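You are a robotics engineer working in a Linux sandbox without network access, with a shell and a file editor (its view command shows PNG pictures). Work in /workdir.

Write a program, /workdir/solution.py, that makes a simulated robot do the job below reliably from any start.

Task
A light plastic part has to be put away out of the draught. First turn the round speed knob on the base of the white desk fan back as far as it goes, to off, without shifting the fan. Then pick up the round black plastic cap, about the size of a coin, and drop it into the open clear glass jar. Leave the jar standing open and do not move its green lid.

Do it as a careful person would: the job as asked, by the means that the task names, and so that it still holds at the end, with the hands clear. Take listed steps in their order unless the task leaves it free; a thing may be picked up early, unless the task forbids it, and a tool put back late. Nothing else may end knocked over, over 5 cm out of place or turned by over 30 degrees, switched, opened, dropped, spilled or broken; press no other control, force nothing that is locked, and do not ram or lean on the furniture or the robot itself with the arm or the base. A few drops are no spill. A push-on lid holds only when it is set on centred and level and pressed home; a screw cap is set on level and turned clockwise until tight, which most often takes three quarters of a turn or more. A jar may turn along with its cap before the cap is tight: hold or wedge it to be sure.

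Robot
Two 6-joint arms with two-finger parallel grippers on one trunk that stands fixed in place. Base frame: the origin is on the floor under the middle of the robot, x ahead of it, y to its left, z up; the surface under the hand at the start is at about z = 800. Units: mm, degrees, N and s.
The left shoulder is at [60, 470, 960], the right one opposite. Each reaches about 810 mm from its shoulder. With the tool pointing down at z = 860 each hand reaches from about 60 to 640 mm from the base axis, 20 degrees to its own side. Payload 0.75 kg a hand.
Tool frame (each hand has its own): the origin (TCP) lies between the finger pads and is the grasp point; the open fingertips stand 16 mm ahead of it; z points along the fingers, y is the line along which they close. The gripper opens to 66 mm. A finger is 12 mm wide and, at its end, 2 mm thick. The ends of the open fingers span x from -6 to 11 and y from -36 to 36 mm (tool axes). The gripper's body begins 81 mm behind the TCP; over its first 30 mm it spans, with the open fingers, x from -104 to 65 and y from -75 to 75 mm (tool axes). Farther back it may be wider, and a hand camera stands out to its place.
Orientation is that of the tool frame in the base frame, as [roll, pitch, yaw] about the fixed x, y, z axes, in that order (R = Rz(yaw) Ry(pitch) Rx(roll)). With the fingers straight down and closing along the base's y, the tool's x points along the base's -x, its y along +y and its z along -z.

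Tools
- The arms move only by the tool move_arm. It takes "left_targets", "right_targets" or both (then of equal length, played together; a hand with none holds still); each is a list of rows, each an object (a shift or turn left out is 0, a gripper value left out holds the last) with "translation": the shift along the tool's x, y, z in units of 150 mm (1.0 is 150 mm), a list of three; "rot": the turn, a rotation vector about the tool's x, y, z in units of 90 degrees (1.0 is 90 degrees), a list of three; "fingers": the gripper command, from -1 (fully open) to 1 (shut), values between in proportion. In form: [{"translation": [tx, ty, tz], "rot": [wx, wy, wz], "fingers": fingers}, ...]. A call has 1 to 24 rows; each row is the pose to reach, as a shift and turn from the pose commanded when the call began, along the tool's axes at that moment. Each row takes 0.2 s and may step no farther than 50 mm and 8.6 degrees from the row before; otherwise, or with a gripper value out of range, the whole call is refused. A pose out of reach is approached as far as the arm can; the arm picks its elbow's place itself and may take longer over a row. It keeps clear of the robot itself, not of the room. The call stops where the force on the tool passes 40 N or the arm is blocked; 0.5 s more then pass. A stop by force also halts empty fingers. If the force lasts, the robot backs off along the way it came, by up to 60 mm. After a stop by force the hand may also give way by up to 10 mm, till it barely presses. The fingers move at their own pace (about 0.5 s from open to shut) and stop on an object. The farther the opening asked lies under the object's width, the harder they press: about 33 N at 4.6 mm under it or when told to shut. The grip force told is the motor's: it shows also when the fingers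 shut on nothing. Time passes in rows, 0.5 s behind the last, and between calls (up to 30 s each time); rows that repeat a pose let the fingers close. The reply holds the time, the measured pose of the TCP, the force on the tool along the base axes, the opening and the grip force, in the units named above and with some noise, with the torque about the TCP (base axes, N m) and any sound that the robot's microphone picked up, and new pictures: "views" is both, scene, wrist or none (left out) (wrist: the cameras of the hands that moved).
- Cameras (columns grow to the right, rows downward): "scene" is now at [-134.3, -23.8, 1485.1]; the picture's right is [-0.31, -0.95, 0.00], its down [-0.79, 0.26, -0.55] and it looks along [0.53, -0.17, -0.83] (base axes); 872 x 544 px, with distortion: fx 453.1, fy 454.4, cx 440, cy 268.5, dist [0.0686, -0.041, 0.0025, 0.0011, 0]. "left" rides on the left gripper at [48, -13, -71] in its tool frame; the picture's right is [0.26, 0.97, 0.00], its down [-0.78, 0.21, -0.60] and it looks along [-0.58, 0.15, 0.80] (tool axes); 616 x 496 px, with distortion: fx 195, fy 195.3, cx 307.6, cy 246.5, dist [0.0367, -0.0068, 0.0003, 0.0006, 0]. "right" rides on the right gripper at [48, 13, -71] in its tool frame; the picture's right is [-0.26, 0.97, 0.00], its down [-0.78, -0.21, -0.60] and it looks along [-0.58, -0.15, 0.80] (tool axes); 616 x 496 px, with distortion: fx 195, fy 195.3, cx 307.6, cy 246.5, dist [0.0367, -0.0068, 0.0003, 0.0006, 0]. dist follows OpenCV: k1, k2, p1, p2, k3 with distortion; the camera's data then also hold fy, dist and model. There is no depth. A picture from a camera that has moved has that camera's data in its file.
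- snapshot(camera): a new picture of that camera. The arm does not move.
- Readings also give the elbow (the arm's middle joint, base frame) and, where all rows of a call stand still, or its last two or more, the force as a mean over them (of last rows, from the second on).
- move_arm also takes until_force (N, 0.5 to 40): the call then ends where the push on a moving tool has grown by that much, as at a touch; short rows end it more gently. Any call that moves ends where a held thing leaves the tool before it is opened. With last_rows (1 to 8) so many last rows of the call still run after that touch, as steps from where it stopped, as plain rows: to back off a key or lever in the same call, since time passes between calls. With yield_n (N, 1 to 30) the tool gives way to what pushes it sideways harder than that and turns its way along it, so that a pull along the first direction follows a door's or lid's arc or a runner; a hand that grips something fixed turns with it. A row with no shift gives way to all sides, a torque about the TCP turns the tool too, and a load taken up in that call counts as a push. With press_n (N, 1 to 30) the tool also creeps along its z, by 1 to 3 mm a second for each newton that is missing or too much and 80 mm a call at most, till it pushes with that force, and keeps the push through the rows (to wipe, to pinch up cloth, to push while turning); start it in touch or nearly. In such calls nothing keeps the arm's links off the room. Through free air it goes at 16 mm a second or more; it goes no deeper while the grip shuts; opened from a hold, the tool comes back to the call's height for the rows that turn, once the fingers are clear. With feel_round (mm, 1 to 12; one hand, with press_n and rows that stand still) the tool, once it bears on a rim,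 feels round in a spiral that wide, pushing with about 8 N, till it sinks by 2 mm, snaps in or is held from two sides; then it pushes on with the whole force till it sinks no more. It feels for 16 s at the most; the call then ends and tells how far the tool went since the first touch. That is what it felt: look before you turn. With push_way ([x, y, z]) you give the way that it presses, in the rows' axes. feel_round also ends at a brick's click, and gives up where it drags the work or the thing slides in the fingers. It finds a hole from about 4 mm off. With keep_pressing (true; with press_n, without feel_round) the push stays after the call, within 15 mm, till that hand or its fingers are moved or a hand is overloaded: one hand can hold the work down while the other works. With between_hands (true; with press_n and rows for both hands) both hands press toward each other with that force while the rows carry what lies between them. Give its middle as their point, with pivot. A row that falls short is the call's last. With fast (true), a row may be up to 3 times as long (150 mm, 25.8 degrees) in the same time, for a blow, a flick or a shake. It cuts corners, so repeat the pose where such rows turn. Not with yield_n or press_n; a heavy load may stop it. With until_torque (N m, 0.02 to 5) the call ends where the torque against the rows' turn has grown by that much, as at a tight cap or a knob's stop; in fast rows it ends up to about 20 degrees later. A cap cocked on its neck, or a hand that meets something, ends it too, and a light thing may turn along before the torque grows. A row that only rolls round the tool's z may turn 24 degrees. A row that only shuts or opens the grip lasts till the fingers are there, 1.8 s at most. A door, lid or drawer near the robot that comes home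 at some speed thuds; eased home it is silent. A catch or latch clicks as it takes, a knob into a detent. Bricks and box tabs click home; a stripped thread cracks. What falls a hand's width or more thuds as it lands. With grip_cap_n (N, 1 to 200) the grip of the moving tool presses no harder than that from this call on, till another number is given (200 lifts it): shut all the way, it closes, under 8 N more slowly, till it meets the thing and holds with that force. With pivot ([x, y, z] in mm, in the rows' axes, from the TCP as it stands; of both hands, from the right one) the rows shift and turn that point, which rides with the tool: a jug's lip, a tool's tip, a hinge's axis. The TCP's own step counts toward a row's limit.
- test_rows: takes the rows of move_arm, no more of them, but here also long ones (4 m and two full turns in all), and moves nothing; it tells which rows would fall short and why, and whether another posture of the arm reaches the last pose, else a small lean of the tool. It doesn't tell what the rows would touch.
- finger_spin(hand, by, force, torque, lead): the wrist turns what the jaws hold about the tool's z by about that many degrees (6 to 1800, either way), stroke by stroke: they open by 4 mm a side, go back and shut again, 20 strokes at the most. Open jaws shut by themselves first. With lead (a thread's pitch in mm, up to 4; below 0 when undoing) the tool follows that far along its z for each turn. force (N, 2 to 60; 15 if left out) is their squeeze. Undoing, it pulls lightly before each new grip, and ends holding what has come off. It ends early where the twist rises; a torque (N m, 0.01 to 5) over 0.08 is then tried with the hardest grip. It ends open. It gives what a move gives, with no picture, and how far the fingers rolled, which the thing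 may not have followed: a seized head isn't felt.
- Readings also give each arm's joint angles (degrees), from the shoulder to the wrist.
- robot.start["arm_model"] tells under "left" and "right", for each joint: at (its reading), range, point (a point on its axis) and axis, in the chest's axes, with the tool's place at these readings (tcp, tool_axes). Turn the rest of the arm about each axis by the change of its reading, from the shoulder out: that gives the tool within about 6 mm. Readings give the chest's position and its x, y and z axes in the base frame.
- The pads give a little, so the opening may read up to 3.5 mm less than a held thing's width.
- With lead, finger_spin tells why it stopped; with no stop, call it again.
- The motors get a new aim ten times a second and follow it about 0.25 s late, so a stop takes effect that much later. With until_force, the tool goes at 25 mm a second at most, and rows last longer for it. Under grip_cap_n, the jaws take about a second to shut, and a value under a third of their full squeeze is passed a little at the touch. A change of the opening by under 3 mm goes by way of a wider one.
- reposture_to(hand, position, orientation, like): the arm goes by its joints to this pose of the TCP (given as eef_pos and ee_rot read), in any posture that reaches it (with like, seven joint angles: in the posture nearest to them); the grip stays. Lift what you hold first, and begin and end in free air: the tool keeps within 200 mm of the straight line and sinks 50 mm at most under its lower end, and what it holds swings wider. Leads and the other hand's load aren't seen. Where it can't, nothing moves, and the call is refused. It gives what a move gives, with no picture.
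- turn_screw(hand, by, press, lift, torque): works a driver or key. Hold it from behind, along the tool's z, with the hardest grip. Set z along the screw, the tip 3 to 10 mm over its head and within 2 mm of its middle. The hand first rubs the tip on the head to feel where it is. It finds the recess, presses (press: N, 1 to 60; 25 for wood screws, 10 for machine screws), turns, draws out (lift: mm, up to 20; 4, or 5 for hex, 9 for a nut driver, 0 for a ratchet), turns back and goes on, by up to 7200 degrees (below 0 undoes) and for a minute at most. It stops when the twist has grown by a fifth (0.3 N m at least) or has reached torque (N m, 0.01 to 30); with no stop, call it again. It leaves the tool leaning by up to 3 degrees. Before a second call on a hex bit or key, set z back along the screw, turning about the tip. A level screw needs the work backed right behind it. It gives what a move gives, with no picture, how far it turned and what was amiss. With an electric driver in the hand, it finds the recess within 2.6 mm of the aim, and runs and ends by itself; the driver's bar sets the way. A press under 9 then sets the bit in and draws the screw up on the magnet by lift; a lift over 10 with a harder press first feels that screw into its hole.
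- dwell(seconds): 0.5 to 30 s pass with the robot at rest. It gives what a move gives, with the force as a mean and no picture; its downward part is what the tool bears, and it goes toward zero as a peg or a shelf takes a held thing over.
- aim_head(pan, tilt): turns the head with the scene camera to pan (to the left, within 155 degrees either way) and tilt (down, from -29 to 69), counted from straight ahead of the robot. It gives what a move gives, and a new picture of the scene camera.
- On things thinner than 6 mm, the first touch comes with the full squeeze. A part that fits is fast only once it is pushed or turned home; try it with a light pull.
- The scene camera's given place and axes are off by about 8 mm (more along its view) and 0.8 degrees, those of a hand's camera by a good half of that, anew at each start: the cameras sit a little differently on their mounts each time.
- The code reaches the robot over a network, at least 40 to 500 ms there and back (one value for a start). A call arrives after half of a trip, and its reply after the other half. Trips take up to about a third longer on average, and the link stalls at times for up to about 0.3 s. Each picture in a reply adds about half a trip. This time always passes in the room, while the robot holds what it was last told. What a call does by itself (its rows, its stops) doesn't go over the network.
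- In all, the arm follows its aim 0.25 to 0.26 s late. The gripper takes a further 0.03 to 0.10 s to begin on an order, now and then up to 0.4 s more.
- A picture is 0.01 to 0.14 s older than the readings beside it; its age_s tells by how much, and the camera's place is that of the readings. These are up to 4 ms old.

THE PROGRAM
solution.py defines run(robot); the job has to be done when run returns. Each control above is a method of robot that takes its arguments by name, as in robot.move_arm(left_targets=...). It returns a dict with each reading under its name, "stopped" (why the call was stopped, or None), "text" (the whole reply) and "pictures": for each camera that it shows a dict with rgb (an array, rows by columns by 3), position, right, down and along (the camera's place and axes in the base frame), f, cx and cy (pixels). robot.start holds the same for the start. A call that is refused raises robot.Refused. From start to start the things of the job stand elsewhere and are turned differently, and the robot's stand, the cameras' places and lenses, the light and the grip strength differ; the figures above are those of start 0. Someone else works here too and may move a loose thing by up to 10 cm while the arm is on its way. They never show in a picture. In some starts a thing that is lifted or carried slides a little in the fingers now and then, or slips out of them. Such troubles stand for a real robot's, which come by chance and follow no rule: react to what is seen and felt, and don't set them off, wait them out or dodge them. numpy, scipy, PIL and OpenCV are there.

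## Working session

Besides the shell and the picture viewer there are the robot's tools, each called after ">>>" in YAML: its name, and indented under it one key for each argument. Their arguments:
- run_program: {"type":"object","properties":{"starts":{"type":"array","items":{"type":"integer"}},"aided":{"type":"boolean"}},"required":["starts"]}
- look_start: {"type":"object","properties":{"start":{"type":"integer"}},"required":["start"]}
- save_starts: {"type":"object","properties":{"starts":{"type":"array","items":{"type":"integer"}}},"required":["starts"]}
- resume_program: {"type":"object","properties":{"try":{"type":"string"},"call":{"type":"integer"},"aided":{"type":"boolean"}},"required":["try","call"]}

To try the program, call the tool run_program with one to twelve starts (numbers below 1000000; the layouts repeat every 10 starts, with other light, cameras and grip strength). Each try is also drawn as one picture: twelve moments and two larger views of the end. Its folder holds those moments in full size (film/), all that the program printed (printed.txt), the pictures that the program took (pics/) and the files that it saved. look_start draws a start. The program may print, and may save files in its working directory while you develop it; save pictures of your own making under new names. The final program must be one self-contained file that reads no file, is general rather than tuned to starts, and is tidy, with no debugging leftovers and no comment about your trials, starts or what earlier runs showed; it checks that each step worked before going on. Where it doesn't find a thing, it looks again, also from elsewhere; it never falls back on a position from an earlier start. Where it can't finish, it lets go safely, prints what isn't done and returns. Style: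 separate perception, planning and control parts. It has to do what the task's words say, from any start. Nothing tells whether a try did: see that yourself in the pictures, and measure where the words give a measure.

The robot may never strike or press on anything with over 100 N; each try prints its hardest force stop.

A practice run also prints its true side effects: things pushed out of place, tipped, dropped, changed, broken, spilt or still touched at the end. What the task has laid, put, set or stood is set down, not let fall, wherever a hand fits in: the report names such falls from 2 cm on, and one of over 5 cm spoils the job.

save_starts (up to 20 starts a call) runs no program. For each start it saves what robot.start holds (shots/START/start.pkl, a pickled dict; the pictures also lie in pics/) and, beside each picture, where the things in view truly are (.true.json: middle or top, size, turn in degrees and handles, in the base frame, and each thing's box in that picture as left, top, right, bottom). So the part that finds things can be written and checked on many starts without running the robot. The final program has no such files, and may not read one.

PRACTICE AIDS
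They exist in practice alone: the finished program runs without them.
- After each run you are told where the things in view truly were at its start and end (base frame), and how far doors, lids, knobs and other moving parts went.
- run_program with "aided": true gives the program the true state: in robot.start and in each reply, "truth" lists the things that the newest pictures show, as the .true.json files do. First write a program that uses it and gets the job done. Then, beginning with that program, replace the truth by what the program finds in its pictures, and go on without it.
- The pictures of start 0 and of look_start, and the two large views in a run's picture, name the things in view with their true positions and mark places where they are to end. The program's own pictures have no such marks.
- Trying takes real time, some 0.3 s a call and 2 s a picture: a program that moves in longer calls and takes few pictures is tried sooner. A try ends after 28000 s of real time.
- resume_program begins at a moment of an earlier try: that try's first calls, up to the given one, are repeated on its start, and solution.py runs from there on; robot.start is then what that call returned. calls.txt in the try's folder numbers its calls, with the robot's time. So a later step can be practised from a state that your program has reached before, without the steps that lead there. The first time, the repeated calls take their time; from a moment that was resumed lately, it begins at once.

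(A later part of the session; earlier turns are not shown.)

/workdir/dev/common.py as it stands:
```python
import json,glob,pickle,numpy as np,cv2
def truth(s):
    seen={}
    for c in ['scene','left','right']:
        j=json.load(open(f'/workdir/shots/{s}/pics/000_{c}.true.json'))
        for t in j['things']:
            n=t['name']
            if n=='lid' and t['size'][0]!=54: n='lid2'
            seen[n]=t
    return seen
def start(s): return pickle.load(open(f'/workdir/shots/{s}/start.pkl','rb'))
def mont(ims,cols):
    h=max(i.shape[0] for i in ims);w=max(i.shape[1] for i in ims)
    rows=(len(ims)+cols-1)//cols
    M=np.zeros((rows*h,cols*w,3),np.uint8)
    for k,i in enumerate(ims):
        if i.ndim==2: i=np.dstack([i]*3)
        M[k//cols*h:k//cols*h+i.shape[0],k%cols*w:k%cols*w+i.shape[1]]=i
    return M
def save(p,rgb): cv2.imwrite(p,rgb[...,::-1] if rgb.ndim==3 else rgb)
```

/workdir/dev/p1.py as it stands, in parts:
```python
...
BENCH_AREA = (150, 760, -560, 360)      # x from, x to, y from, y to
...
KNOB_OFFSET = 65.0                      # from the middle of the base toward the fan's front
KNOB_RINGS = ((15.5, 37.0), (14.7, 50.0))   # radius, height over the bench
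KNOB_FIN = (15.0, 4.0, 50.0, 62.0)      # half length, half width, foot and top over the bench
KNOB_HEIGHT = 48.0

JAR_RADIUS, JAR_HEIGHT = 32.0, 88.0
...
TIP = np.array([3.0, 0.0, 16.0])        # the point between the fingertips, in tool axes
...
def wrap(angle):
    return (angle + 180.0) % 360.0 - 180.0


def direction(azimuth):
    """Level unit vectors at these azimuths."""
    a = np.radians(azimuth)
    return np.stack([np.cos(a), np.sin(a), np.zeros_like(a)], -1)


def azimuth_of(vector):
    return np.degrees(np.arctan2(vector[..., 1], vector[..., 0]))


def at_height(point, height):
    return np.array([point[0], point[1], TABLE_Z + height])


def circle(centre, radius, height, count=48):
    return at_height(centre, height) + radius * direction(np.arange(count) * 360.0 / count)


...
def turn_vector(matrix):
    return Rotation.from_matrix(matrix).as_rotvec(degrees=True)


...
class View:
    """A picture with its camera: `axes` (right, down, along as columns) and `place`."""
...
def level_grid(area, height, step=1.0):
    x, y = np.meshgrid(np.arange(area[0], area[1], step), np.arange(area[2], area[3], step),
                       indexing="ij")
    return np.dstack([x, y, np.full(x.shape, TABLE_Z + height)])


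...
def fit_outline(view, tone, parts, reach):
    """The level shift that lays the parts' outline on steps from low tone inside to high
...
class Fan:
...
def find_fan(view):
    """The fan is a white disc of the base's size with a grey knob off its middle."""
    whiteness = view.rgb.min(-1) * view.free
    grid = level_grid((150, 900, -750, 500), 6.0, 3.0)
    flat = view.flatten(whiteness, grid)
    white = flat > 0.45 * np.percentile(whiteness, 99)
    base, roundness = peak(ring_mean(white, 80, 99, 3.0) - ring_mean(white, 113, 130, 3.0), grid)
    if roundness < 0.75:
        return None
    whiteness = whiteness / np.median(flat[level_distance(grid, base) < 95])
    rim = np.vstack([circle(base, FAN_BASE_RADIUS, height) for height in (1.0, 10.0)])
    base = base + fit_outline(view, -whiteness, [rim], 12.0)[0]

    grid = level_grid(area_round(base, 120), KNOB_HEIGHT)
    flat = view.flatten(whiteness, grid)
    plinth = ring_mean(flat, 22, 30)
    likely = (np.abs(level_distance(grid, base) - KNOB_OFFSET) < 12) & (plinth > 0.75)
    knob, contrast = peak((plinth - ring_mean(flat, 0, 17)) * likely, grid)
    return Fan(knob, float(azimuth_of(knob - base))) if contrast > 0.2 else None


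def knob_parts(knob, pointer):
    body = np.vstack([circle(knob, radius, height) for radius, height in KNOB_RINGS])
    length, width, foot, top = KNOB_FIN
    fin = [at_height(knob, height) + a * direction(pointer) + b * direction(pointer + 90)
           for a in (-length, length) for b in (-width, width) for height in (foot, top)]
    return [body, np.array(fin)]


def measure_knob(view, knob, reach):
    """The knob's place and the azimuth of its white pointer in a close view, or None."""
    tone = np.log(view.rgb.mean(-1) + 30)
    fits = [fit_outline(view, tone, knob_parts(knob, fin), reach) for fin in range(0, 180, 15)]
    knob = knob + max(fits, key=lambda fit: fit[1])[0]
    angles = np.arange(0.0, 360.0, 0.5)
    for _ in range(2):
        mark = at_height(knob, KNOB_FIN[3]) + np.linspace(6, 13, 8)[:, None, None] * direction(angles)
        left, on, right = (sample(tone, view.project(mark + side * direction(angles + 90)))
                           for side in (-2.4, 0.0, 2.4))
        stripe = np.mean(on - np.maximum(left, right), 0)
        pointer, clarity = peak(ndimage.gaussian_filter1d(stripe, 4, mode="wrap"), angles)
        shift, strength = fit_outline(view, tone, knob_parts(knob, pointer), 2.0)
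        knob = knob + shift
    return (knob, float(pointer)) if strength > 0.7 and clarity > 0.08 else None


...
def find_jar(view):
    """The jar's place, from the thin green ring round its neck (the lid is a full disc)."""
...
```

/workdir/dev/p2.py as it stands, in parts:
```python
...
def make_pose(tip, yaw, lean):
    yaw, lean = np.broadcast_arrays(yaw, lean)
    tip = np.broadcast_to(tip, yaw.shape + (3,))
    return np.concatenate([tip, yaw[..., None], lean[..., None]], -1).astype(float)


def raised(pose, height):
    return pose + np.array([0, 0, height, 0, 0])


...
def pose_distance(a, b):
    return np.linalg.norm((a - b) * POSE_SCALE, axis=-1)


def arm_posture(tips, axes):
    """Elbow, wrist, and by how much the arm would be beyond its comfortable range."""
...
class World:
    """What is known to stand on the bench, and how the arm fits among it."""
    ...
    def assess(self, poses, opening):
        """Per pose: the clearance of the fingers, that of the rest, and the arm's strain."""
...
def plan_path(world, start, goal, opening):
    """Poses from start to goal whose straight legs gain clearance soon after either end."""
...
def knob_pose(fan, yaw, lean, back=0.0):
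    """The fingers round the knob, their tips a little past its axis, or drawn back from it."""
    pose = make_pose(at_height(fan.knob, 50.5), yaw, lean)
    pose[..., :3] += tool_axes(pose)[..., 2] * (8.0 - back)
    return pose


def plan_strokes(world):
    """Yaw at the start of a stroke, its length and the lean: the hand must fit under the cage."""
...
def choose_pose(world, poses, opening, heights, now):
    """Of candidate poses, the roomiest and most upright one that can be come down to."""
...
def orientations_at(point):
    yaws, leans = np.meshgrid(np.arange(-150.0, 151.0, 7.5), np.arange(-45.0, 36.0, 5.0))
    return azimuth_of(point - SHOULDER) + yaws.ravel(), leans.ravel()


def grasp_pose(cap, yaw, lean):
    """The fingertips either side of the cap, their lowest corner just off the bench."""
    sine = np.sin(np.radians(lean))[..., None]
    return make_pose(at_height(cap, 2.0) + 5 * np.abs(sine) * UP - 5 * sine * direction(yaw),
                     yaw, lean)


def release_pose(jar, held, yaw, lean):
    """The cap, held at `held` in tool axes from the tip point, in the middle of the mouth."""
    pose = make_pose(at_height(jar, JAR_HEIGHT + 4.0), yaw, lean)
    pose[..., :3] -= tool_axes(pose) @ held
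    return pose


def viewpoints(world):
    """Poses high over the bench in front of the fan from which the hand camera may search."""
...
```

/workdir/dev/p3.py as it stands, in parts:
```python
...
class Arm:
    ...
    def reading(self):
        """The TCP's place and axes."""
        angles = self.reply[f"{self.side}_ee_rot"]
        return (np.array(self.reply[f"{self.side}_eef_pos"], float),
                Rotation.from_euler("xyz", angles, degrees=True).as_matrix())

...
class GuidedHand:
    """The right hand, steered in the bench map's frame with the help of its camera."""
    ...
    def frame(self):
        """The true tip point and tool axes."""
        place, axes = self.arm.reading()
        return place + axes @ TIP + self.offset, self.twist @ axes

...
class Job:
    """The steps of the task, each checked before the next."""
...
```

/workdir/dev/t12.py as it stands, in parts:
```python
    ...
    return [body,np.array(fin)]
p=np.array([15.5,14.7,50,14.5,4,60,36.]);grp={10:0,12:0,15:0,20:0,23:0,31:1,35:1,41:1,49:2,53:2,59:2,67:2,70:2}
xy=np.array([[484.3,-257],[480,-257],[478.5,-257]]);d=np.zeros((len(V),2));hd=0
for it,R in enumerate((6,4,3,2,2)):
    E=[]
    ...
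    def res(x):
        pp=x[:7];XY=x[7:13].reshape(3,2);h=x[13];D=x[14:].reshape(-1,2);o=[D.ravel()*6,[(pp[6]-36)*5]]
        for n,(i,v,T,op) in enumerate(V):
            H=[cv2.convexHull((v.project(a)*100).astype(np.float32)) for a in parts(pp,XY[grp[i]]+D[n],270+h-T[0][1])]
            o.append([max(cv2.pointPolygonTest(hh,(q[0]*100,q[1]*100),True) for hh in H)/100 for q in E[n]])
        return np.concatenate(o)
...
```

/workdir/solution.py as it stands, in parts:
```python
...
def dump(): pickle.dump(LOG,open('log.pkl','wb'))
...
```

View /tmp/m.png

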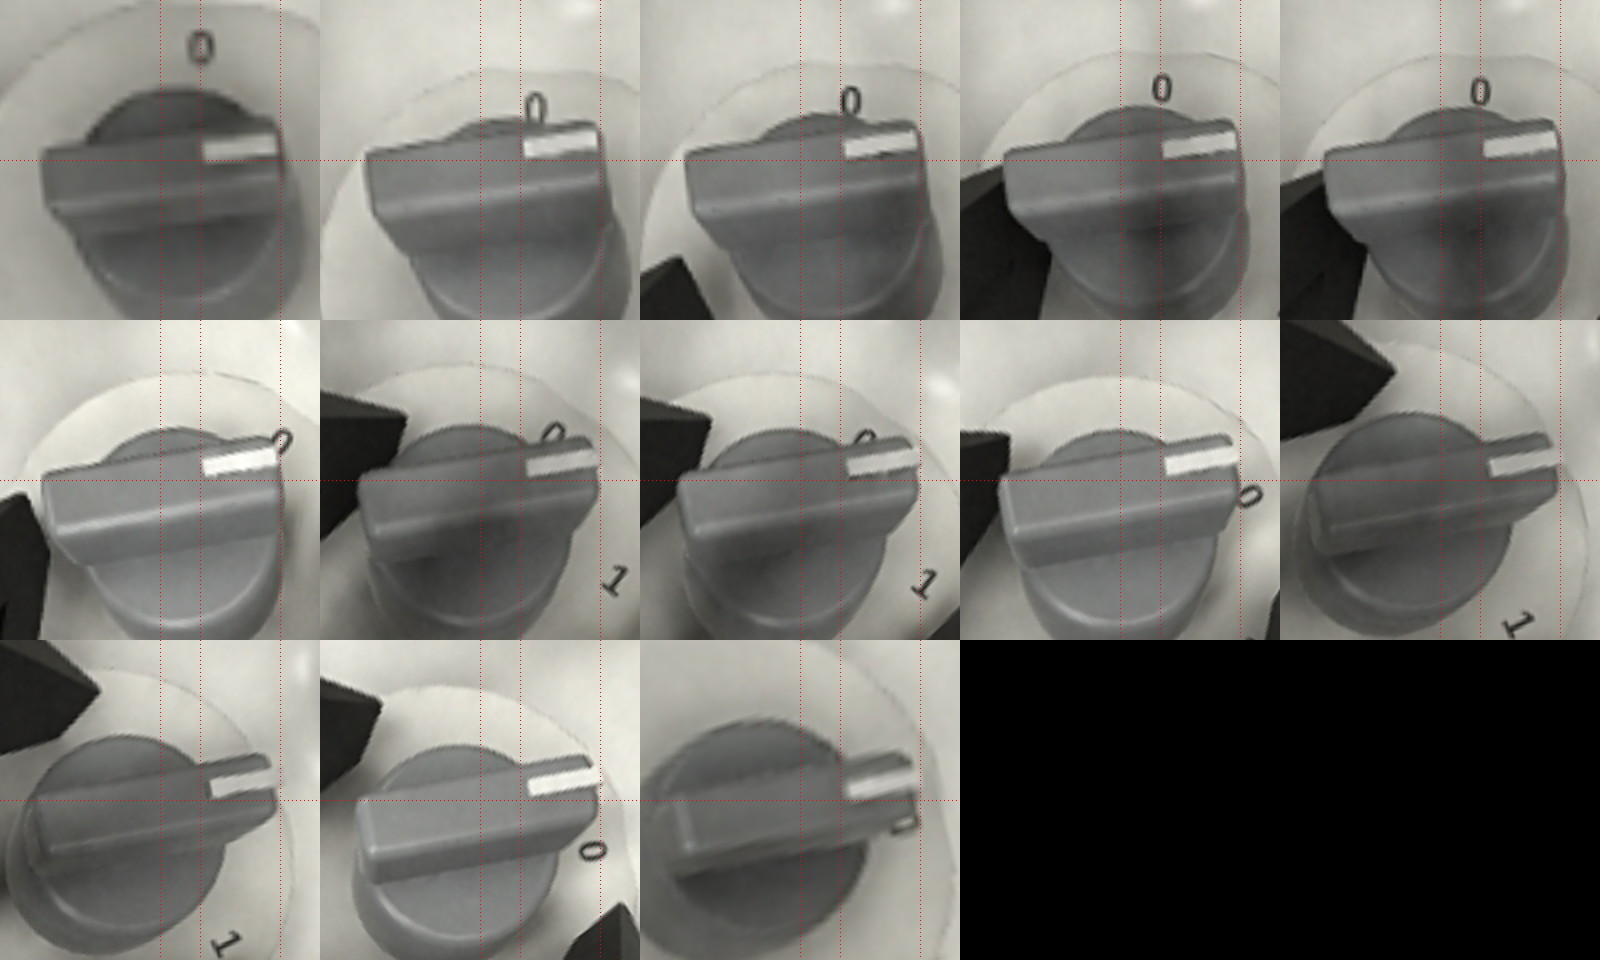

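```bash
cd /workdir/dev && sed -i 's/\[(pp\[6\]-36)\*5\]\]/[(pp[6]-36)*5]]+[[h*1.0]]*200/; s/p=np.array(\[15.5,14.7,50,14.5,4,60,36.\])/p=np.array([16.1,15.4,50.4,14.5,3.8,62.5,36.])/; s/(6,4,3,2,2)/(3,2,2)/' t12.py && python t12.py
```

```text
[16.09 15.43 50.36 14.99  3.91 62.66 36.01] [ 484.5  -257.55  481.09 -257.61  479.04 -257.51] 0.029719758129363807 0.16308307167481695
[16.13 15.4  50.35 14.93  3.95 62.67 36.06] [ 484.51 -257.54  481.05 -257.64  479.   -257.52] 0.032056087180949 0.17542725563905542
[16.13 15.4  50.36 14.93  3.93 62.67 36.06] [ 484.51 -257.56  481.06 -257.62  479.   -257.52] 0.0307524980815896 0.1766931375798213
[[ 0.04  0.12  0.04 -0.18 -0.11  0.04 -0.02 -0.02  0.28  0.07  0.02 -0.15 -0.28]
 [ 0.07 -0.12 -0.01  0.01  0.02 -0.14  0.04  0.03 -0.04 -0.08  0.01  0.05  0.05]]
```

```bash
cd /workdir/dev && python - <<'E'
import re
s=open('p1.py').read()
s=s.replace("KNOB_RINGS = ((15.5, 37.0), (14.7, 50.0))","KNOB_RINGS = ((16.1, 36.0), (15.4, 50.4))").replace("KNOB_FIN = (15.0, 4.0, 50.0, 62.0)","KNOB_FIN = (14.9, 3.9, 50.4, 62.7)")
s=s.replace("""    return Fan(knob, float(azimuth_of(knob - base))) if contrast > 0.2 else None
""","""    if contrast < 0.2:
        return None
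    knob = fit_knob(view, np.log(view.rgb.mean(-1) + 30), knob, 10.0)
    return Fan(knob, float(azimuth_of(knob - base)))
""")
s=s.replace('''def measure_knob(view, knob, reach):''','''def fit_knob(view, tone, knob, reach):
    fits = [fit_outline(view, tone, knob_parts(knob, fin), reach) for fin in range(0, 180, 15)]
    return knob + max(fits, key=lambda fit: fit[1])[0]


def measure_knob(view, knob, reach):''')
s=s.replace('''    fits = [fit_outline(view, tone, knob_parts(knob, fin), reach) for fin in range(0, 180, 15)]
    knob = knob + max(fits, key=lambda fit: fit[1])[0]
    angles''','''    knob = fit_knob(view, tone, knob, reach)
    angles''')
open('p1.py','w').write(s)
E
cat p1.py p2.py p3.py > sol.py
cat > t13.py <<'E'
import sol,time,pickle
from sol import *
from common import start,truth,save,mont
np.set_printoptions(suppress=True,precision=1,linewidth=200)
sc,V=pickle.load(open('views4.pkl','rb'))
fan=find_fan(sc);print(fan)
for i,v,T,op in V[1:]:
    t=time.time();k=measure_knob(v,fan.knob,15)
    print(i,op,k and (k[0],round(wrap(270-k[1]),1)),T,round(time.time()-t,2))
for s in range(20):
    if s==17: continue
    st=start(s);T=truth(s);v=View(st['pictures']['scene']);t=time.time();f=find_fan(v);t1=time.time();j=find_jar(v)
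    d=T['desk fan speed dial']
    print(s,d['size'],d['now'],f and (f.knob-d['centre'],round(f.heading,1)),j is not None and j-T['nut jar'].get('centre',T['nut jar'].get('top')),round(t1-t,2),round(time.time()-t1,2))
E
python t13.py
```

```text
Fan(knob=array([ 485.3, -258.3,  848. ]), heading=90.75537726019455)
10 66.0 (array([ 484.6, -257.5,  848. ]), 77.5) [([480.0, -260.0, 847.0], 80.0)] 0.4
12 49.9 (array([ 484.7, -257.7,  848. ]), 75.5) [([480.0, -260.0, 847.0], 80.0)] 0.41
15 49.9 (array([ 484.4, -257.7,  848. ]), 76.0) [([480.0, -260.0, 847.0], 80.0)] 0.41
20 49.9 (array([ 484.2, -258. ,  848. ]), 76.5) [([480.0, -260.0, 847.0], 80.0)] 0.42
23 49.9 (array([ 484.3, -257.9,  848. ]), 76.0) [([480.0, -260.0, 847.0], 80.0)] 0.42
25 31.1 None [([476.0, -260.0, 847.0], 84.1)] 0.42
26 31.1 None [([476.0, -260.0, 847.0], 73.9)] 0.41
27 31.1 (array([ 481.5, -257.5,  848. ]), 59.0) [([476.0, -260.0, 847.0], 63.9)] 0.4
28 31.1 (array([ 481.4, -257.5,  848. ]), 48.5) [([476.0, -260.0, 847.0], 53.7)] 0.57
29 31.1 (array([ 481.3, -257.3,  848. ]), 40.5) [([476.0, -260.0, 847.0], 44.6)] 0.65
31 49.0 (array([ 481.3, -257.7,  848. ]), 40.0) [([476.0, -260.0, 847.0], 44.5)] 0.57
35 49.0 (array([ 480.7, -257.5,  848. ]), 38.5) [([476.0, -260.0, 847.0], 44.5)] 0.33
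41 49.0 (array([ 480.9, -257.6,  848. ]), 39.5) [([476.0, -260.0, 847.0], 44.5)] 0.3
43 30.8 None [([476.0, -260.0, 847.0], 58.0)] 0.44
44 30.8 None [([476.0, -260.0, 847.0], 48.7)] 0.41
45 30.8 None [([476.0, -260.0, 847.0], 38.5)] 0.41
46 30.8 None [([476.0, -260.0, 847.0], 27.9)] 0.41
47 30.8 None [([475.0, -260.0, 847.0], 18.2)] 0.4
49 49.9 (array([ 478.8, -257.6,  848. ]), 10.5) [([474.0, -260.0, 847.0], 18.1)] 0.41
53 49.9 (array([ 478.7, -257.6,  848. ]), 11.0) [([474.0, -260.0, 847.0], 18.1)] 0.41
59 49.9 (array([ 478.7, -257.6,  848. ]), 11.5) [([474.0, -260.0, 847.0], 18.1)] 0.41
61 31.3 None [([474.0, -260.0, 847.0], 21.7)] 0.45
62 31.3 (array([ 478.3, -257.5,  848. ]), 6.0) [([474.0, -260.0, 847.0], 12.7)] 0.49
63 31.3 (array([ 478.4, -258.6,  848. ]), -4.5) [([474.0, -260.0, 847.0], 2.2)] 0.45
64 31.1 None [([474.0, -260.0, 847.0], -0.0)] 0.45
65 31.3 (array([ 478. , -257.6,  848. ]), -7.5) [([474.0, -260.0, 847.0], -0.0)] 0.44
67 49.0 (array([ 478.3, -257.6,  848. ]), -7.5) [([474.0, -260.0, 847.0], 0.0)] 0.44
70 49.0 (array([ 478.6, -257.3,  848. ]), -4.0) [([474.0, -260.0, 847.0], 0.0)] 0.42Traceback (most recent call last):
  File "/workdir/dev/t13.py", line 14, in <module>
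    print(s,d['size'],d['now'],f and (f.knob-d['centre'],round(f.heading,1)),j is not None and j-T['nut jar'].get('centre',T['nut jar'].get('top')),round(t1-t,2),round(time.time()-t1,2))
            ~^^^^^^^^
KeyError: 'size'
```

View /tmp/m.png

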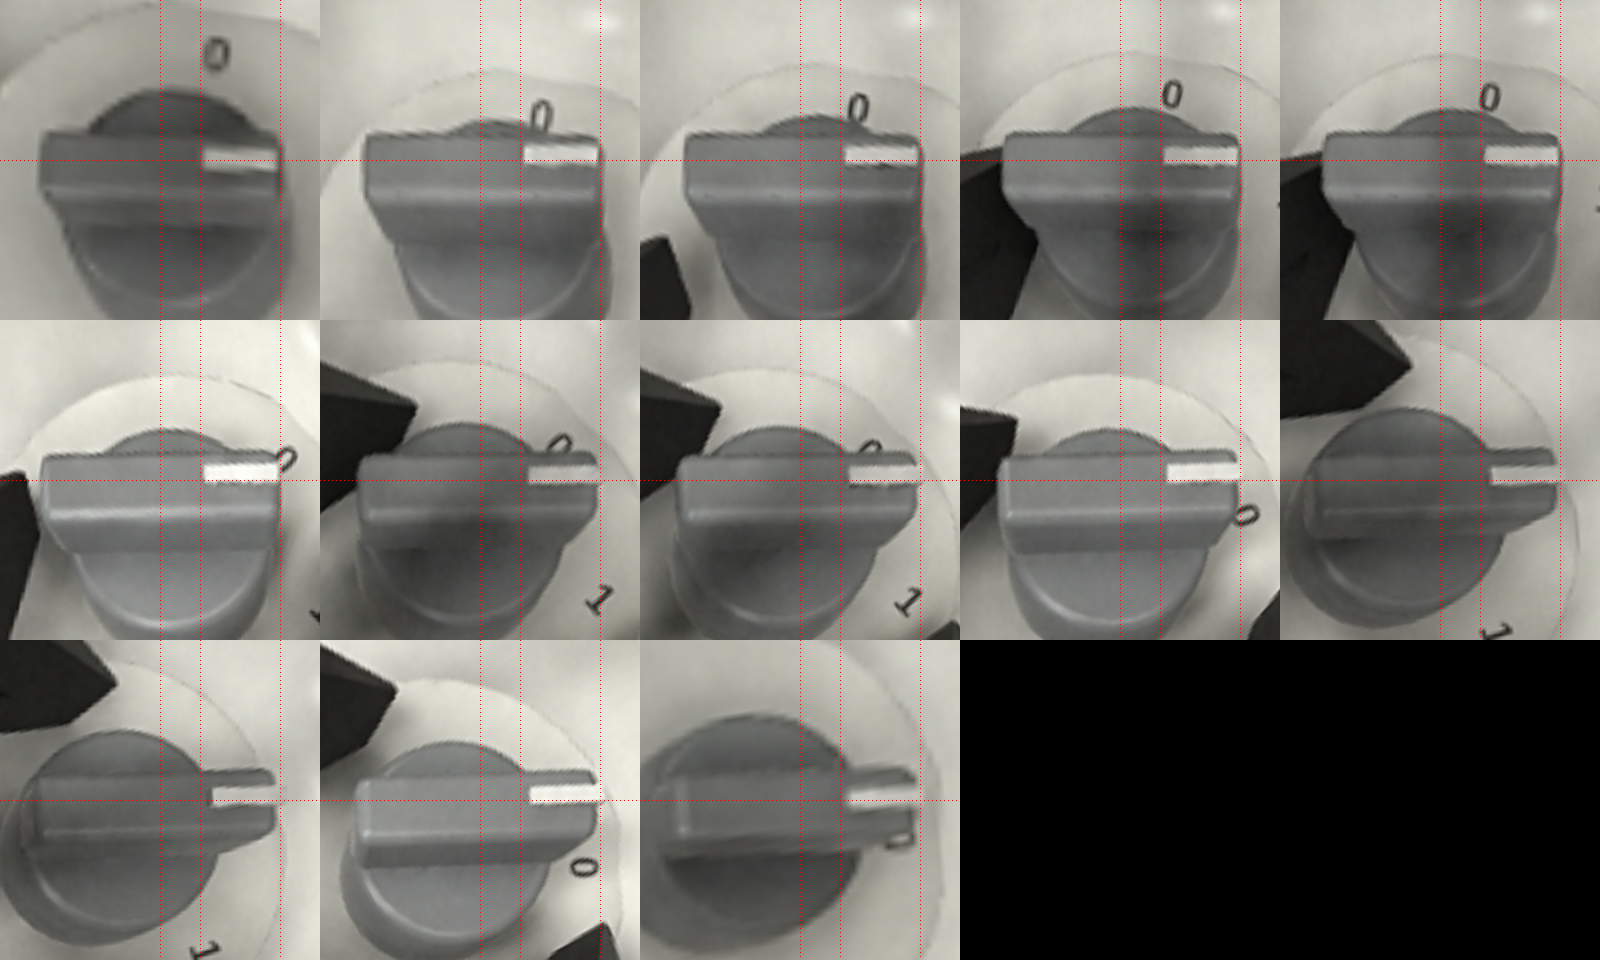

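```bash
cd /workdir/dev && python -c "
from common import *
for k,v in truth(0).items(): print(k,v)"
```

```text
desk fan speed dial {'name': 'desk fan speed dial', 'centre': [480.0, -260.0, 847.0], 'handles': [[480.0, -260.0, 846.0]], 'moves': 'turns', 'axis': [0.0, 0.0, -1.0], 'pivot': [480.0, -260.0, 836.0], 'now': 80.0, 'shut_open': [0.0, 120.0], 'box': [312, 254, 328, 274]}
hinge cap {'name': 'hinge cap', 'centre': [407.0, -102.0, 805.0], 'size': [18.0, 18.0, 10.0], 'yaw': 173.0, 'tilt': 0, 'foot_top_z': [800.0, 810.0]}
nut jar {'name': 'nut jar', 'centre': [293.0, -2.0, 844.0], 'size': [64.0, 64.0, 88.0], 'yaw': 135.0, 'tilt': 0, 'foot_top_z': [800.0, 888.0], 'box': [450, 75, 562, 145]}
desk fan vanes {'name': 'desk fan vanes', 'centre': [480.0, -288.0, 1065.0], 'moves': 'turns', 'axis': [0.0, -1.0, 0.0], 'pivot': [480.0, -315.0, 1065.0], 'now': 18936.6, 'shut_open': [0.0, 180.0], 'box': [243, 298, 325, 498]}
desk fan {'name': 'desk fan', 'centre': [480.0, -330.0, 999.0], 'size': [268.0, 220.0, 399.0], 'yaw': 180.0, 'tilt': 0, 'foot_top_z': [800.0, 1199.0], 'handles': [[480.0, -325.0, 937.0]], 'box': [184, 212, 354, 499]}
spray bottle trigger {'name': 'spray bottle trigger', 'centre': [350.0, 339.0, 1025.0], 'handles': [[350.0, 346.0, 1020.0]], 'moves': 'turns', 'axis': [-1.0, 0.0, 0.0], 'pivot': [350.0, 335.0, 1048.0], 'now': -0.0, 'shut_open': [0.0, 20.0]}
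lid {'name': 'lid', 'centre': [380.0, 130.0, 807.0], 'size': [54.0, 54.0, 15.0], 'yaw': -90.0, 'tilt': 0, 'foot_top_z': [800.0, 815.0], 'box': [536, 132, 595, 174]}
spray bottle {'name': 'spray bottle', 'centre': [350.0, 303.0, 935.0], 'size': [111.0, 58.0, 270.0], 'yaw': -90.0, 'tilt': 0, 'foot_top_z': [800.0, 1070.0]}
cleaning brush {'name': 'cleaning brush', 'centre': [515.0, 220.0, 817.0], 'size': [95.0, 36.0, 34.0], 'yaw': -78.0, 'tilt': 0, 'foot_top_z': [800.0, 834.0]}
kitchen scale {'name': 'kitchen scale', 'centre': [558.0, 30.0, 809.0], 'size': [170.0, 220.0, 18.0], 'yaw': 0.0, 'tilt': 0, 'foot_top_z': [800.0, 818.0], 'box': [407, 254, 509, 294]}
kitchen scale tare button {'name': 'kitchen scale tare button', 'centre': [613.0, -56.0, 819.0], 'handles': [[613.0, -56.0, 821.0]], 'moves': 'slides', 'axis': [0.0, 0.0, -1.0], 'now': -0.0, 'shut_open': [0.0, 2.0], 'box': [415, 282, 423, 288]}
lid2 {'name': 'lid', 'centre': [610.0, 250.0, 847.0], 'size': [48.0, 48.0, 12.0], 'yaw': -120.0, 'tilt': 0, 'foot_top_z': [841.0, 853.0]}
cross-head terminal screw {'name': 'cross-head terminal screw', 'centre': [523.0, 344.0, 828.0], 'moves': 'turns', 'axis': [0.0, 0.0, -1.0], 'pivot': [523.0, 344.0, 830.0], 'now': 0.0, 'shut_open': [0.0, 340.0]}
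```

```bash
cd /workdir/dev && python - <<'E'
s=open('p1.py').read()
s=s.replace("KNOB_HEIGHT = 48.0\n","KNOB_HEIGHT, POINTER_HEIGHT = 48.0, 64.8\n")
s=s.replace("mark = at_height(knob, KNOB_FIN[3]) + np.linspace(6, 13, 8)[:, None, None] * direction(angles)","mark = at_height(knob, POINTER_HEIGHT) + np.arange(6, 14)[:, None, None] * direction(angles)")
s=s.replace("strength > 0.7 and clarity > 0.08","strength > 0.4 and clarity > 0.08")
open('p1.py','w').write(s)
E
cat p1.py p2.py p3.py > sol.py; sed -i "s/d\['size'\],//" t13.py; python t13.py
```

```text
Fan(knob=array([ 485.3, -258.3,  848. ]), heading=90.75537726019455)
10 66.0 (array([ 484.6, -257.4,  848. ]), 82.5) [([480.0, -260.0, 847.0], 80.0)] 0.42
12 49.9 (array([ 484.7, -257.9,  848. ]), 85.5) [([480.0, -260.0, 847.0], 80.0)] 0.44
15 49.9 (array([ 484.4, -257.6,  848. ]), 84.5) [([480.0, -260.0, 847.0], 80.0)] 0.46
20 49.9 (array([ 484.2, -257.5,  848. ]), 83.0) [([480.0, -260.0, 847.0], 80.0)] 0.44
23 49.9 (array([ 484.2, -257.9,  848. ]), 85.0) [([480.0, -260.0, 847.0], 80.0)] 0.43
25 31.1 (array([ 479.3, -257.9,  848. ]), 87.5) [([476.0, -260.0, 847.0], 84.1)] 0.43
26 31.1 (array([ 481.3, -257.4,  848. ]), 75.0) [([476.0, -260.0, 847.0], 73.9)] 0.5
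27 31.1 (array([ 481.4, -257.5,  848. ]), 66.0) [([476.0, -260.0, 847.0], 63.9)] 0.41
28 31.1 (array([ 481.3, -257.5,  848. ]), 54.5) [([476.0, -260.0, 847.0], 53.7)] 0.39
29 31.1 (array([ 481.3, -257.2,  848. ]), 46.0) [([476.0, -260.0, 847.0], 44.6)] 0.39
31 49.0 (array([ 481.2, -257.9,  848. ]), 46.5) [([476.0, -260.0, 847.0], 44.5)] 0.4
35 49.0 (array([ 481. , -257.7,  848. ]), 46.5) [([476.0, -260.0, 847.0], 44.5)] 0.4
41 49.0 (array([ 481. , -257.7,  848. ]), 46.5) [([476.0, -260.0, 847.0], 44.5)] 0.4
43 30.8 (array([ 479.2, -257.8,  848. ]), 57.5) [([476.0, -260.0, 847.0], 58.0)] 0.39
44 30.8 (array([ 480.7, -257.6,  848. ]), 50.5) [([476.0, -260.0, 847.0], 48.7)] 0.39
45 30.8 (array([ 480.8, -258.6,  848. ]), 40.5) [([476.0, -260.0, 847.0], 38.5)] 0.4
46 30.8 (array([ 480.6, -258. ,  848. ]), 29.5) [([476.0, -260.0, 847.0], 27.9)] 0.39
47 30.8 (array([ 479.4, -257.6,  848. ]), 19.0) [([475.0, -260.0, 847.0], 18.2)] 0.4
49 49.9 (array([ 479.4, -257.7,  848. ]), 20.0) [([474.0, -260.0, 847.0], 18.1)] 0.4
53 49.9 (array([ 479. , -257.7,  848. ]), 17.0) [([474.0, -260.0, 847.0], 18.1)] 0.4
59 49.9 (array([ 478.9, -257.6,  848. ]), 17.0) [([474.0, -260.0, 847.0], 18.1)] 0.42
61 31.3 (array([ 478. , -257.6,  848. ]), 18.0) [([474.0, -260.0, 847.0], 21.7)] 0.4
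62 31.3 (array([ 478.8, -257.6,  848. ]), 13.0) [([474.0, -260.0, 847.0], 12.7)] 0.42
63 31.3 (array([ 478.8, -258.7,  848. ]), 1.5) [([474.0, -260.0, 847.0], 2.2)] 0.42
64 31.1 (array([ 478.6, -258.4,  848. ]), -0.5) [([474.0, -260.0, 847.0], -0.0)] 0.42
65 31.3 (array([ 478.6, -257.5,  848. ]), 0.0) [([474.0, -260.0, 847.0], -0.0)] 0.43
67 49.0 (array([ 478.8, -257.4,  848. ]), 0.5) [([474.0, -260.0, 847.0], 0.0)] 0.42
70 49.0 (array([ 478.6, -257.4,  848. ]), -0.5) [([474.0, -260.0, 847.0], 0.0)] 0.38
0 80.0 (array([ 75.6, -30.1,   1. ]), 44.0) [23.1  0.8 29.5] 0.47 0.96
1 80.0 (array([ 28.8, -31.5,   1. ]), 94.8) [ 21.6 -24.   29.5] 0.37 0.95
2 80.0 (array([25.3,  7.7,  1. ]), 92.7) [17.   7.9 29.5] 0.48 0.99
3 80.0 (array([1. , 6.5, 1. ]), 91.8) [ 0.2  4.5 29.5] 0.49 0.98
4 80.0 (array([4.7, 4.7, 1. ]), 91.3) [ 2.5  7.3 29.5] 0.52 1.04
5 80.0 (array([6.8, 7.9, 1. ]), 92.5) [ 4.3  9.6 29.5] 0.55 1.21
6 80.0 (array([-0.9,  7.6,  1. ]), 91.9) [-1.   7.  29.5] 0.52 1.08
7 80.0 (array([ 1.4, -2. ,  1. ]), 90.4) [ 2.7  0.7 29.5] 0.54 0.95
8 80.0 (array([ 2.7, 10.7,  1. ]), 91.5) [ 2.  10.9 29.5] 0.36 0.86
9 80.0 (array([-13. ,   8.5,   1. ]), 92.5) [-13.    6.4  29.5] 0.48 1.0
10 80.0 (array([ 3.1, 19.9,  1. ]), 91.0) [ 0.6 18.  29.5] 0.53 1.05
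11 80.0 (array([-0.1, -5.3,  1. ]), 91.0) [-0.5 -3.  29.5] 0.51 0.99
12 80.0 (array([12.3, -5.7,  1. ]), 93.0) [ 2.4 -3.  29.5] 0.51 1.11
13 80.0 (array([-29.9,  10.3,   1. ]), 93.2) [-27.5   4.1  29.5] 0.51 1.03
14 80.0 (array([-11.5,  11.7,   1. ]), 91.5) [-12.1   9.1  29.5] 0.5 1.05
15 80.0 (array([7.8, 3. , 1. ]), 91.4) [ 6.1  3.6 29.5] 0.53 1.02
16 80.0 (array([-10.7,  -4. ,   1. ]), 89.7) [-10.8   0.2  29.5] 0.5 0.98
18 80.0 (array([-2. , -3.5,  1. ]), 91.3) [-3.3 -0.8 29.5] 0.5 1.06
19 80.0 (array([-2.1, -6.8,  1. ]), 91.5) [-2.5 -4.5 29.5] 0.55 1.07
```

```bash
cd /workdir/dev && sed -i 's/48.0, 64.8/48.0, 64.3/' p1.py && cat p1.py p2.py p3.py > sol.py && cat > t14.py <<'E'
import sol,time,pickle
from sol import *
from common import start,truth,save,mont
np.set_printoptions(suppress=True,precision=0,linewidth=200)
LAY={0:((480,-260),(407,-102),(293,-2)),1:((480,-210),(434,-59),(371,10)),2:((480,-260),(409,-166),(346,-53)),3:((480,-210),(416,-7),(302,-29)),4:((480,-260),(340,-132),(386,-43)),5:((530,-310),(342,-127),(433,-111)),6:((480,-210),(382,-45),(313,-39)),7:((530,-210),(479,-10),(397,79)),8:((530,-260),(420,-185),(391,-92)),9:((480,-260),(321,-117),(370,-11))}
def world(s):
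    k,c,j=[np.array(x,float) for x in LAY[s]]
    g=level_grid(BENCH_AREA,12,3.);d=g[...,:2]-k
    solid=((abs(d[...,0]-78)<85)&(abs(d[...,1]-290)<110))|(np.hypot(d[...,0]+100,d[...,1]-390)<27)
    return World(Fan(at_height(k,48),90.),at_height(j,73),(g,3*ndimage.distance_transform_edt(~solid))),at_height(c,5)
def pp(W,a,b,op,name):
    t=time.time()
    try: p=plan_path(W,a,b,op)
    except NotDone as e: print('   ',name,'FAIL',e);return
    P=np.vstack([np.linspace(x,y,20) for x,y in zip(p,p[1:])]);f,bo,st=W.assess(P,op)
    print('   ',name,len(p),'len',round(pose_distance(p[1:],p[:-1]).sum()),round(pose_distance(a,b)),'min',round(f.min()),round(bo.min()),round(st.max()),'t',round(time.time()-t,1))
if __name__=='__main__':
  st=start(0);a=Rotation.from_euler('xyz',st['right_ee_rot'],degrees=True).as_matrix();print(arm_posture(np.array(st['right_eef_pos'])+a@TIP,a),st['right_elbow'])
  for s in range(10):
    W,cap=world(s);vp=viewpoints(W);yaw,L,lean=plan_strokes(W)
    print(s,'vp',len(vp),vp[:,3],'strokes',yaw,L,lean,W.assess(knob_pose(W.fan,np.array([yaw,yaw+L/2,yaw+L]),lean),50))
    park=make_pose([197,-400,1084],0,0)
    pp(W,park,vp[0],66,'park->vp');pp(W,vp[0],knob_pose(W.fan,yaw+L/2,lean,22),50,'vp->knob');pp(W,knob_pose(W.fan,yaw+L/2,lean,22),knob_pose(W.fan,yaw,lean,4),50,'in');pp(W,knob_pose(W.fan,yaw+L/2,lean),vp[0],50,'out')
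    g=choose_pose(W,grasp_pose(cap,*orientations_at(cap)),44,(0,30,60,100),vp[0]);print('    grasp',g,W.assess(g[None],44))
    pp(W,vp[0],raised(g,100),44,'vp->cap')
    r=choose_pose(W,release_pose(W.jar,np.array([0,0,-3.]),*orientations_at(W.jar)),17,(8,40),g);print('    rel',r,W.assess(r[None],17))
    pp(W,raised(g,30),raised(r,35),17,'cap->jar')
E
python t14.py
```

```text
(array([  80., -447., 1264.]), array([ 277., -221., 1275.]), np.float64(0.0)) [80.0, -447.0, 1263.9]
0 vp 5 [ 20.  60. 150. 130. -60.] strokes 90.0 32.0 54.0 (array([5., 5., 5.]), array([14., 14., 14.]), array([0., 0., 0.]))
    park->vp 5 len 346 344 min 54 39 0 t 3.1
    vp->knob 2 len 363 363 min 11 27 0 t 0.0
    in 5 len 48 37 min 6 15 0 t 2.3
    out 5 len 409 379 min 5 14 0 t 2.5
    grasp [ 407. -102.  802.   17.    0.] (array([14.]), array([34.]), array([0.]))
    vp->cap 2 len 150 150 min 97 62 0 t 0.0
    rel [293.  -2. 889.  19.   0.] (array([1.]), array([43.]), array([0.]))
    cap->jar 5 len 188 177 min 35 54 0 t 2.6
1 vp 2 [ 20. 130.] strokes 96.0 32.0 54.0 (array([5., 5., 5.]), array([14., 14., 12.]), array([0., 0., 0.]))
    park->vp 5 len 391 390 min 49 36 0 t 2.4
    vp->knob 5 len 412 369 min 11 14 2 t 2.7
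    in 2 len 37 37 min 6 14 0 t 0.0
    out 5 len 426 385 min 5 14 0 t 2.4
    grasp [434. -59. 802. 115.   0.] (array([14.]), array([26.]), array([0.]))
    vp->cap 2 len 253 253 min 56 34 0 t 0.0
    rel [371.  10. 889. 110.  -5.] (array([1.]), array([43.]), array([0.]))
    cap->jar 5 len 158 133 min 35 28 0 t 2.3
2 vp 5 [ 20.  60. 150. 130. -60.] strokes 90.0 32.0 54.0 (array([5., 5., 5.]), array([14., 14., 14.]), array([0., 0., 0.]))
    park->vp 5 len 346 344 min 54 39 0 t 2.4
    vp->knob 2 len 363 363 min 11 27 0 t 0.0
    in 5 len 46 37 min 6 15 0 t 2.2
    out 5 len 416 379 min 5 14 0 t 2.4
    grasp [ 409. -166.  802.   86.    5.] (array([14.]), array([24.]), array([0.]))
    vp->cap 2 len 215 215 min 71 30 0 t 0.0
    rel [346. -53. 889.  86.   0.] (array([1.]), array([43.]), array([0.]))
    cap->jar 5 len 174 160 min 35 25 0 t 2.4
3 vp 2 [ 20. 130.] strokes 96.0 32.0 54.0 (array([5., 5., 5.]), array([14., 14., 12.]), array([0., 0., 0.]))
    park->vp 5 len 391 390 min 49 36 0 t 2.4
    vp->knob 5 len 383 369 min 11 27 0 t 2.4
    in 2 len 37 37 min 6 14 0 t 0.0
    out 5 len 409 385 min 5 14 1 t 2.9
    grasp [416.  -7. 802.  52.  -5.] (array([14.]), array([31.]), array([0.]))
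    vp->cap 2 len 171 171 min 69 59 0 t 0.0
    rel [302. -29. 889.  54.   0.] (array([1.]), array([43.]), array([0.]))
    cap->jar 5 len 168 149 min 35 37 0 t 2.4
4 vp 5 [ 20.  60. 150. 130. -60.] strokes 90.0 32.0 54.0 (array([5., 5., 5.]), array([14., 14., 14.]), array([0., 0., 0.]))
    park->vp 5 len 346 344 min 54 39 0 t 2.5
    vp->knob 5 len 377 363 min 11 13 0 t 2.3
    in 5 len 51 37 min 6 13 0 t 2.3
    out 5 len 402 379 min 5 14 0 t 2.3
    grasp [ 340. -132.  802.   28.    0.] (array([14.]), array([27.]), array([0.]))
    vp->cap 2 len 136 136 min 60 52 0 t 0.0
    rel [386. -43. 889.  30.   0.] (array([1.]), array([43.]), array([0.]))
    cap->jar 5 len 159 136 min 35 39 0 t 2.8
5 vp 5 [ 20.  60. 150. 130. -60.] strokes 82.0 32.0 53.0 (array([5., 5., 5.]), array([16., 16., 14.]), array([0., 0., 0.]))
    park->vp 2 len 325 325 min 75 63 0 t 0.0
    vp->knob 5 len 361 355 min 11 20 1 t 2.3
    in 5 len 54 37 min 6 17 2 t 2.2
    out 5 len 403 371 min 5 16 0 t 2.3
    grasp [ 342. -127.  802.   21.    0.] (array([14.]), array([26.]), array([0.]))
    vp->cap 2 len 134 134 min 62 80 0 t 0.0
    rel [ 433. -111.  889.   21.    0.] (array([1.]), array([43.]), array([0.]))
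    cap->jar 5 len 153 130 min 35 41 0 t 2.2
6 vp 2 [ 20. 130.] strokes 96.0 32.0 54.0 (array([5., 5., 5.]), array([14., 14., 12.]), array([0., 0., 0.]))
    park->vp 5 len 391 390 min 49 36 0 t 2.3
    vp->knob 5 len 392 369 min 11 27 0 t 2.5
    in 2 len 37 37 min 6 14 0 t 0.0
    out 5 len 405 385 min 5 14 2 t 2.5
    grasp [381. -45. 803. 173. -10.] (array([14.]), array([25.]), array([0.]))
    vp->cap 2 len 336 336 min 42 47 0 t 0.0
    rel [313. -39. 889. 172.   0.] (array([1.]), array([43.]), array([0.]))
    cap->jar 5 len 155 118 min 31 32 0 t 2.5
7 vp 1 [130.] strokes 110.0 32.0 56.0 (array([5., 5., 5.]), array([8., 8., 8.]), array([0., 0., 0.]))
    park->vp 5 len 414 413 min 43 35 0 t 2.6
    vp->knob 5 len 296 289 min 12 21 0 t 2.6
    in 2 len 37 37 min 6 11 0 t 0.0
    out 5 len 324 305 min 5 8 0 t 2.5
    grasp [480.  -9. 803.  55. -15.] (array([15.]), array([29.]), array([0.]))
    vp->cap 2 len 255 255 min 69 40 0 t 0.0
    rel [398.  80. 889.  58. -25.] (array([-0.]), array([38.]), array([0.]))
    cap->jar 5 len 171 155 min 35 46 0 t 2.4
8 vp 3 [ 20. 130. -60.] strokes 96.0 32.0 55.0 (array([5., 5., 5.]), array([11., 11., 11.]), array([0., 0., 0.]))
    park->vp 2 len 366 366 min 67 50 0 t 0.0
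    vp->knob 5 len 394 370 min 12 16 2 t 2.5
    in 2 len 37 37 min 6 13 1 t 0.0
    out 5 len 471 386 min 5 11 0 t 2.5
    grasp [ 420. -185.  802.   76.    0.] (array([14.]), array([20.]), array([0.]))
    vp->cap 2 len 199 199 min 52 22 0 t 0.0
    rel [391. -92. 889.  79.   0.] (array([1.]), array([43.]), array([0.]))
    cap->jar 5 len 156 134 min 35 20 0 t 2.4
9 vp 5 [ 20.  60. 150. 130. -60.] strokes 90.0 32.0 54.0 (array([5., 5., 5.]), array([14., 14., 14.]), array([0., 0., 0.]))
    park->vp 5 len 346 344 min 54 39 0 t 2.4
    vp->knob 2 len 363 363 min 11 27 0 t 0.0
    in 5 len 46 37 min 6 15 0 t 2.2
    out 5 len 391 379 min 5 14 1 t 2.2
    grasp [ 321. -117.  802.   24.    0.] (array([14.]), array([34.]), array([0.]))
    vp->cap 2 len 131 131 min 73 73 0 t 0.0
    rel [370. -11. 889.  26.   0.] (array([1.]), array([43.]), array([0.]))
    cap->jar 5 len 167 149 min 35 51 0 t 2.2
```

```bash
cd /workdir/dev && cat > wrap.py <<'E'


# ---------------- DEV WRAPPER ----------------
import pickle as _pk, time as _time, traceback as _tb
np.set_printoptions(suppress=True, precision=1, linewidth=200)
_LOG = []; _TRUTH = {}; _JOB = []
class _Spy:
    def __init__(s, r):
        s._r = r; s.start = r.start; s.Refused = r.Refused; s._note(r.start)
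    def _note(s, rep):
        for t in rep.get('truth') or []:
            _TRUTH[t['name']] = t
    def __getattr__(s, n):
        f = getattr(s._r, n)
        def g(**k):
            rep = f(**k); s._note(rep)
            rows = k.get('right_targets') or k.get('left_targets') or []
            d = _TRUTH.get('desk fan speed dial', {}); c = _TRUTH.get('hinge cap', {}); j = _TRUTH.get('nut jar', {})
            st = [x.name for x in _tb.extract_stack() if x.filename == __file__][3:-1]
            pose = _JOB[0].hand.pose() if _JOB and _JOB[0].hand else ''
            _Spy.n = getattr(_Spy, 'n', 0) + 1
            print(_Spy.n, f"t={rep.get('time')}", '>'.join(x for x in st if not x.startswith('_') and x not in ('persist',))[-70:], len(rows), rep.get('right_eef_pos'), 'w', rep.get('right_grip_width'), 'F', rep.get('right_wrist_force'), rep.get('stopped') or '', rep.get('heard') or '',
                  *(('| knob', d.get('centre'), d.get('now'), 'cap', c.get('centre'), c.get('tilt'), 'jar', j.get('centre')) if rep.get('truth') else ()))
            return rep
        return g
_look = GuidedHand.look
def _look2(self, *a, **k):
    v = _look(self, *a, **k)
    print('     look', len(_LOG), 'located', self.located, 'pose', self.pose(), 'offset', self.offset, 'twist', turn_vector(self.twist), 'mount', self.mount + TIP)
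    _LOG.append(dict(kind='hand', call=_Spy.n, view={**v.__dict__, 'rgb': v.rgb.astype(np.uint8), 'free': v.free.astype(np.uint8)}, truth=dict(_TRUTH), opening=self.arm.opening, frame=self.frame(), located=self.located, reading=self.arm.reading(), mount=self.mount,
                     stack=[x.name for x in _tb.extract_stack() if x.filename == __file__]))
    return v
GuidedHand.look = _look2
_mk = measure_knob
def measure_knob(*a, **k):
    r = _mk(*a, **k); print('     knob', r and (r[0], round(wrap(270 - r[1]), 1))); return r
_lh = Job.look_from_head
def _lh2(self, *a, **k):
    v = _lh(self, *a, **k)
    _LOG.append(dict(kind='head', call=_Spy.n, view={**v.__dict__, 'rgb': v.rgb.astype(np.uint8), 'free': v.free.astype(np.uint8)}, truth=dict(_TRUTH), stack=[x.name for x in _tb.extract_stack() if x.filename == __file__]))
    return v
Job.look_from_head = _lh2
_ji = Job.__init__
def _ji2(self, *a):
    _ji(self, *a); _JOB.append(self)
Job.__init__ = _ji2
_run = run
def run(robot):
    try:
        _run(_Spy(robot))
    except Exception:
        print(_tb.format_exc())
    finally:
        j = _JOB[0]
        sc = j.hand and j.hand.bench.scene
        w = j.world
        print('world', w and (w.fan, w.jar))
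        _pk.dump(dict(log=_LOG, scene=sc and {**sc.__dict__, 'rgb': sc.rgb.astype(np.uint8), 'free': sc.free.astype(np.uint8)}, fan=w and dict(w.fan.__dict__), jar=w and w.jar), open('log.pkl', 'wb'))
E
cat > aid.py <<'E'
def _spot(self, view):
    t = _TRUTH.get('hinge cap')
    if not t: return None
    c = at_height(np.array(t['centre']) + self.world.jar - np.array(_TRUTH['nut jar']['centre']), 5)
    part = np.vstack([circle(c, 9, 0), circle(c, 9, 10)])
    r, g, b = np.moveaxis(view.rgb, -1, 0)
    sh, st = fit_outline(view, np.log(np.maximum(r - b, 0) + 15), [part], 6.0)
    print('     cap', c, sh, st)
    return c + sh
Job.spot_cap = _spot
E
cat p1.py p2.py p3.py wrap.py aid.py > ../solution.py
```

```text
(no output)
```

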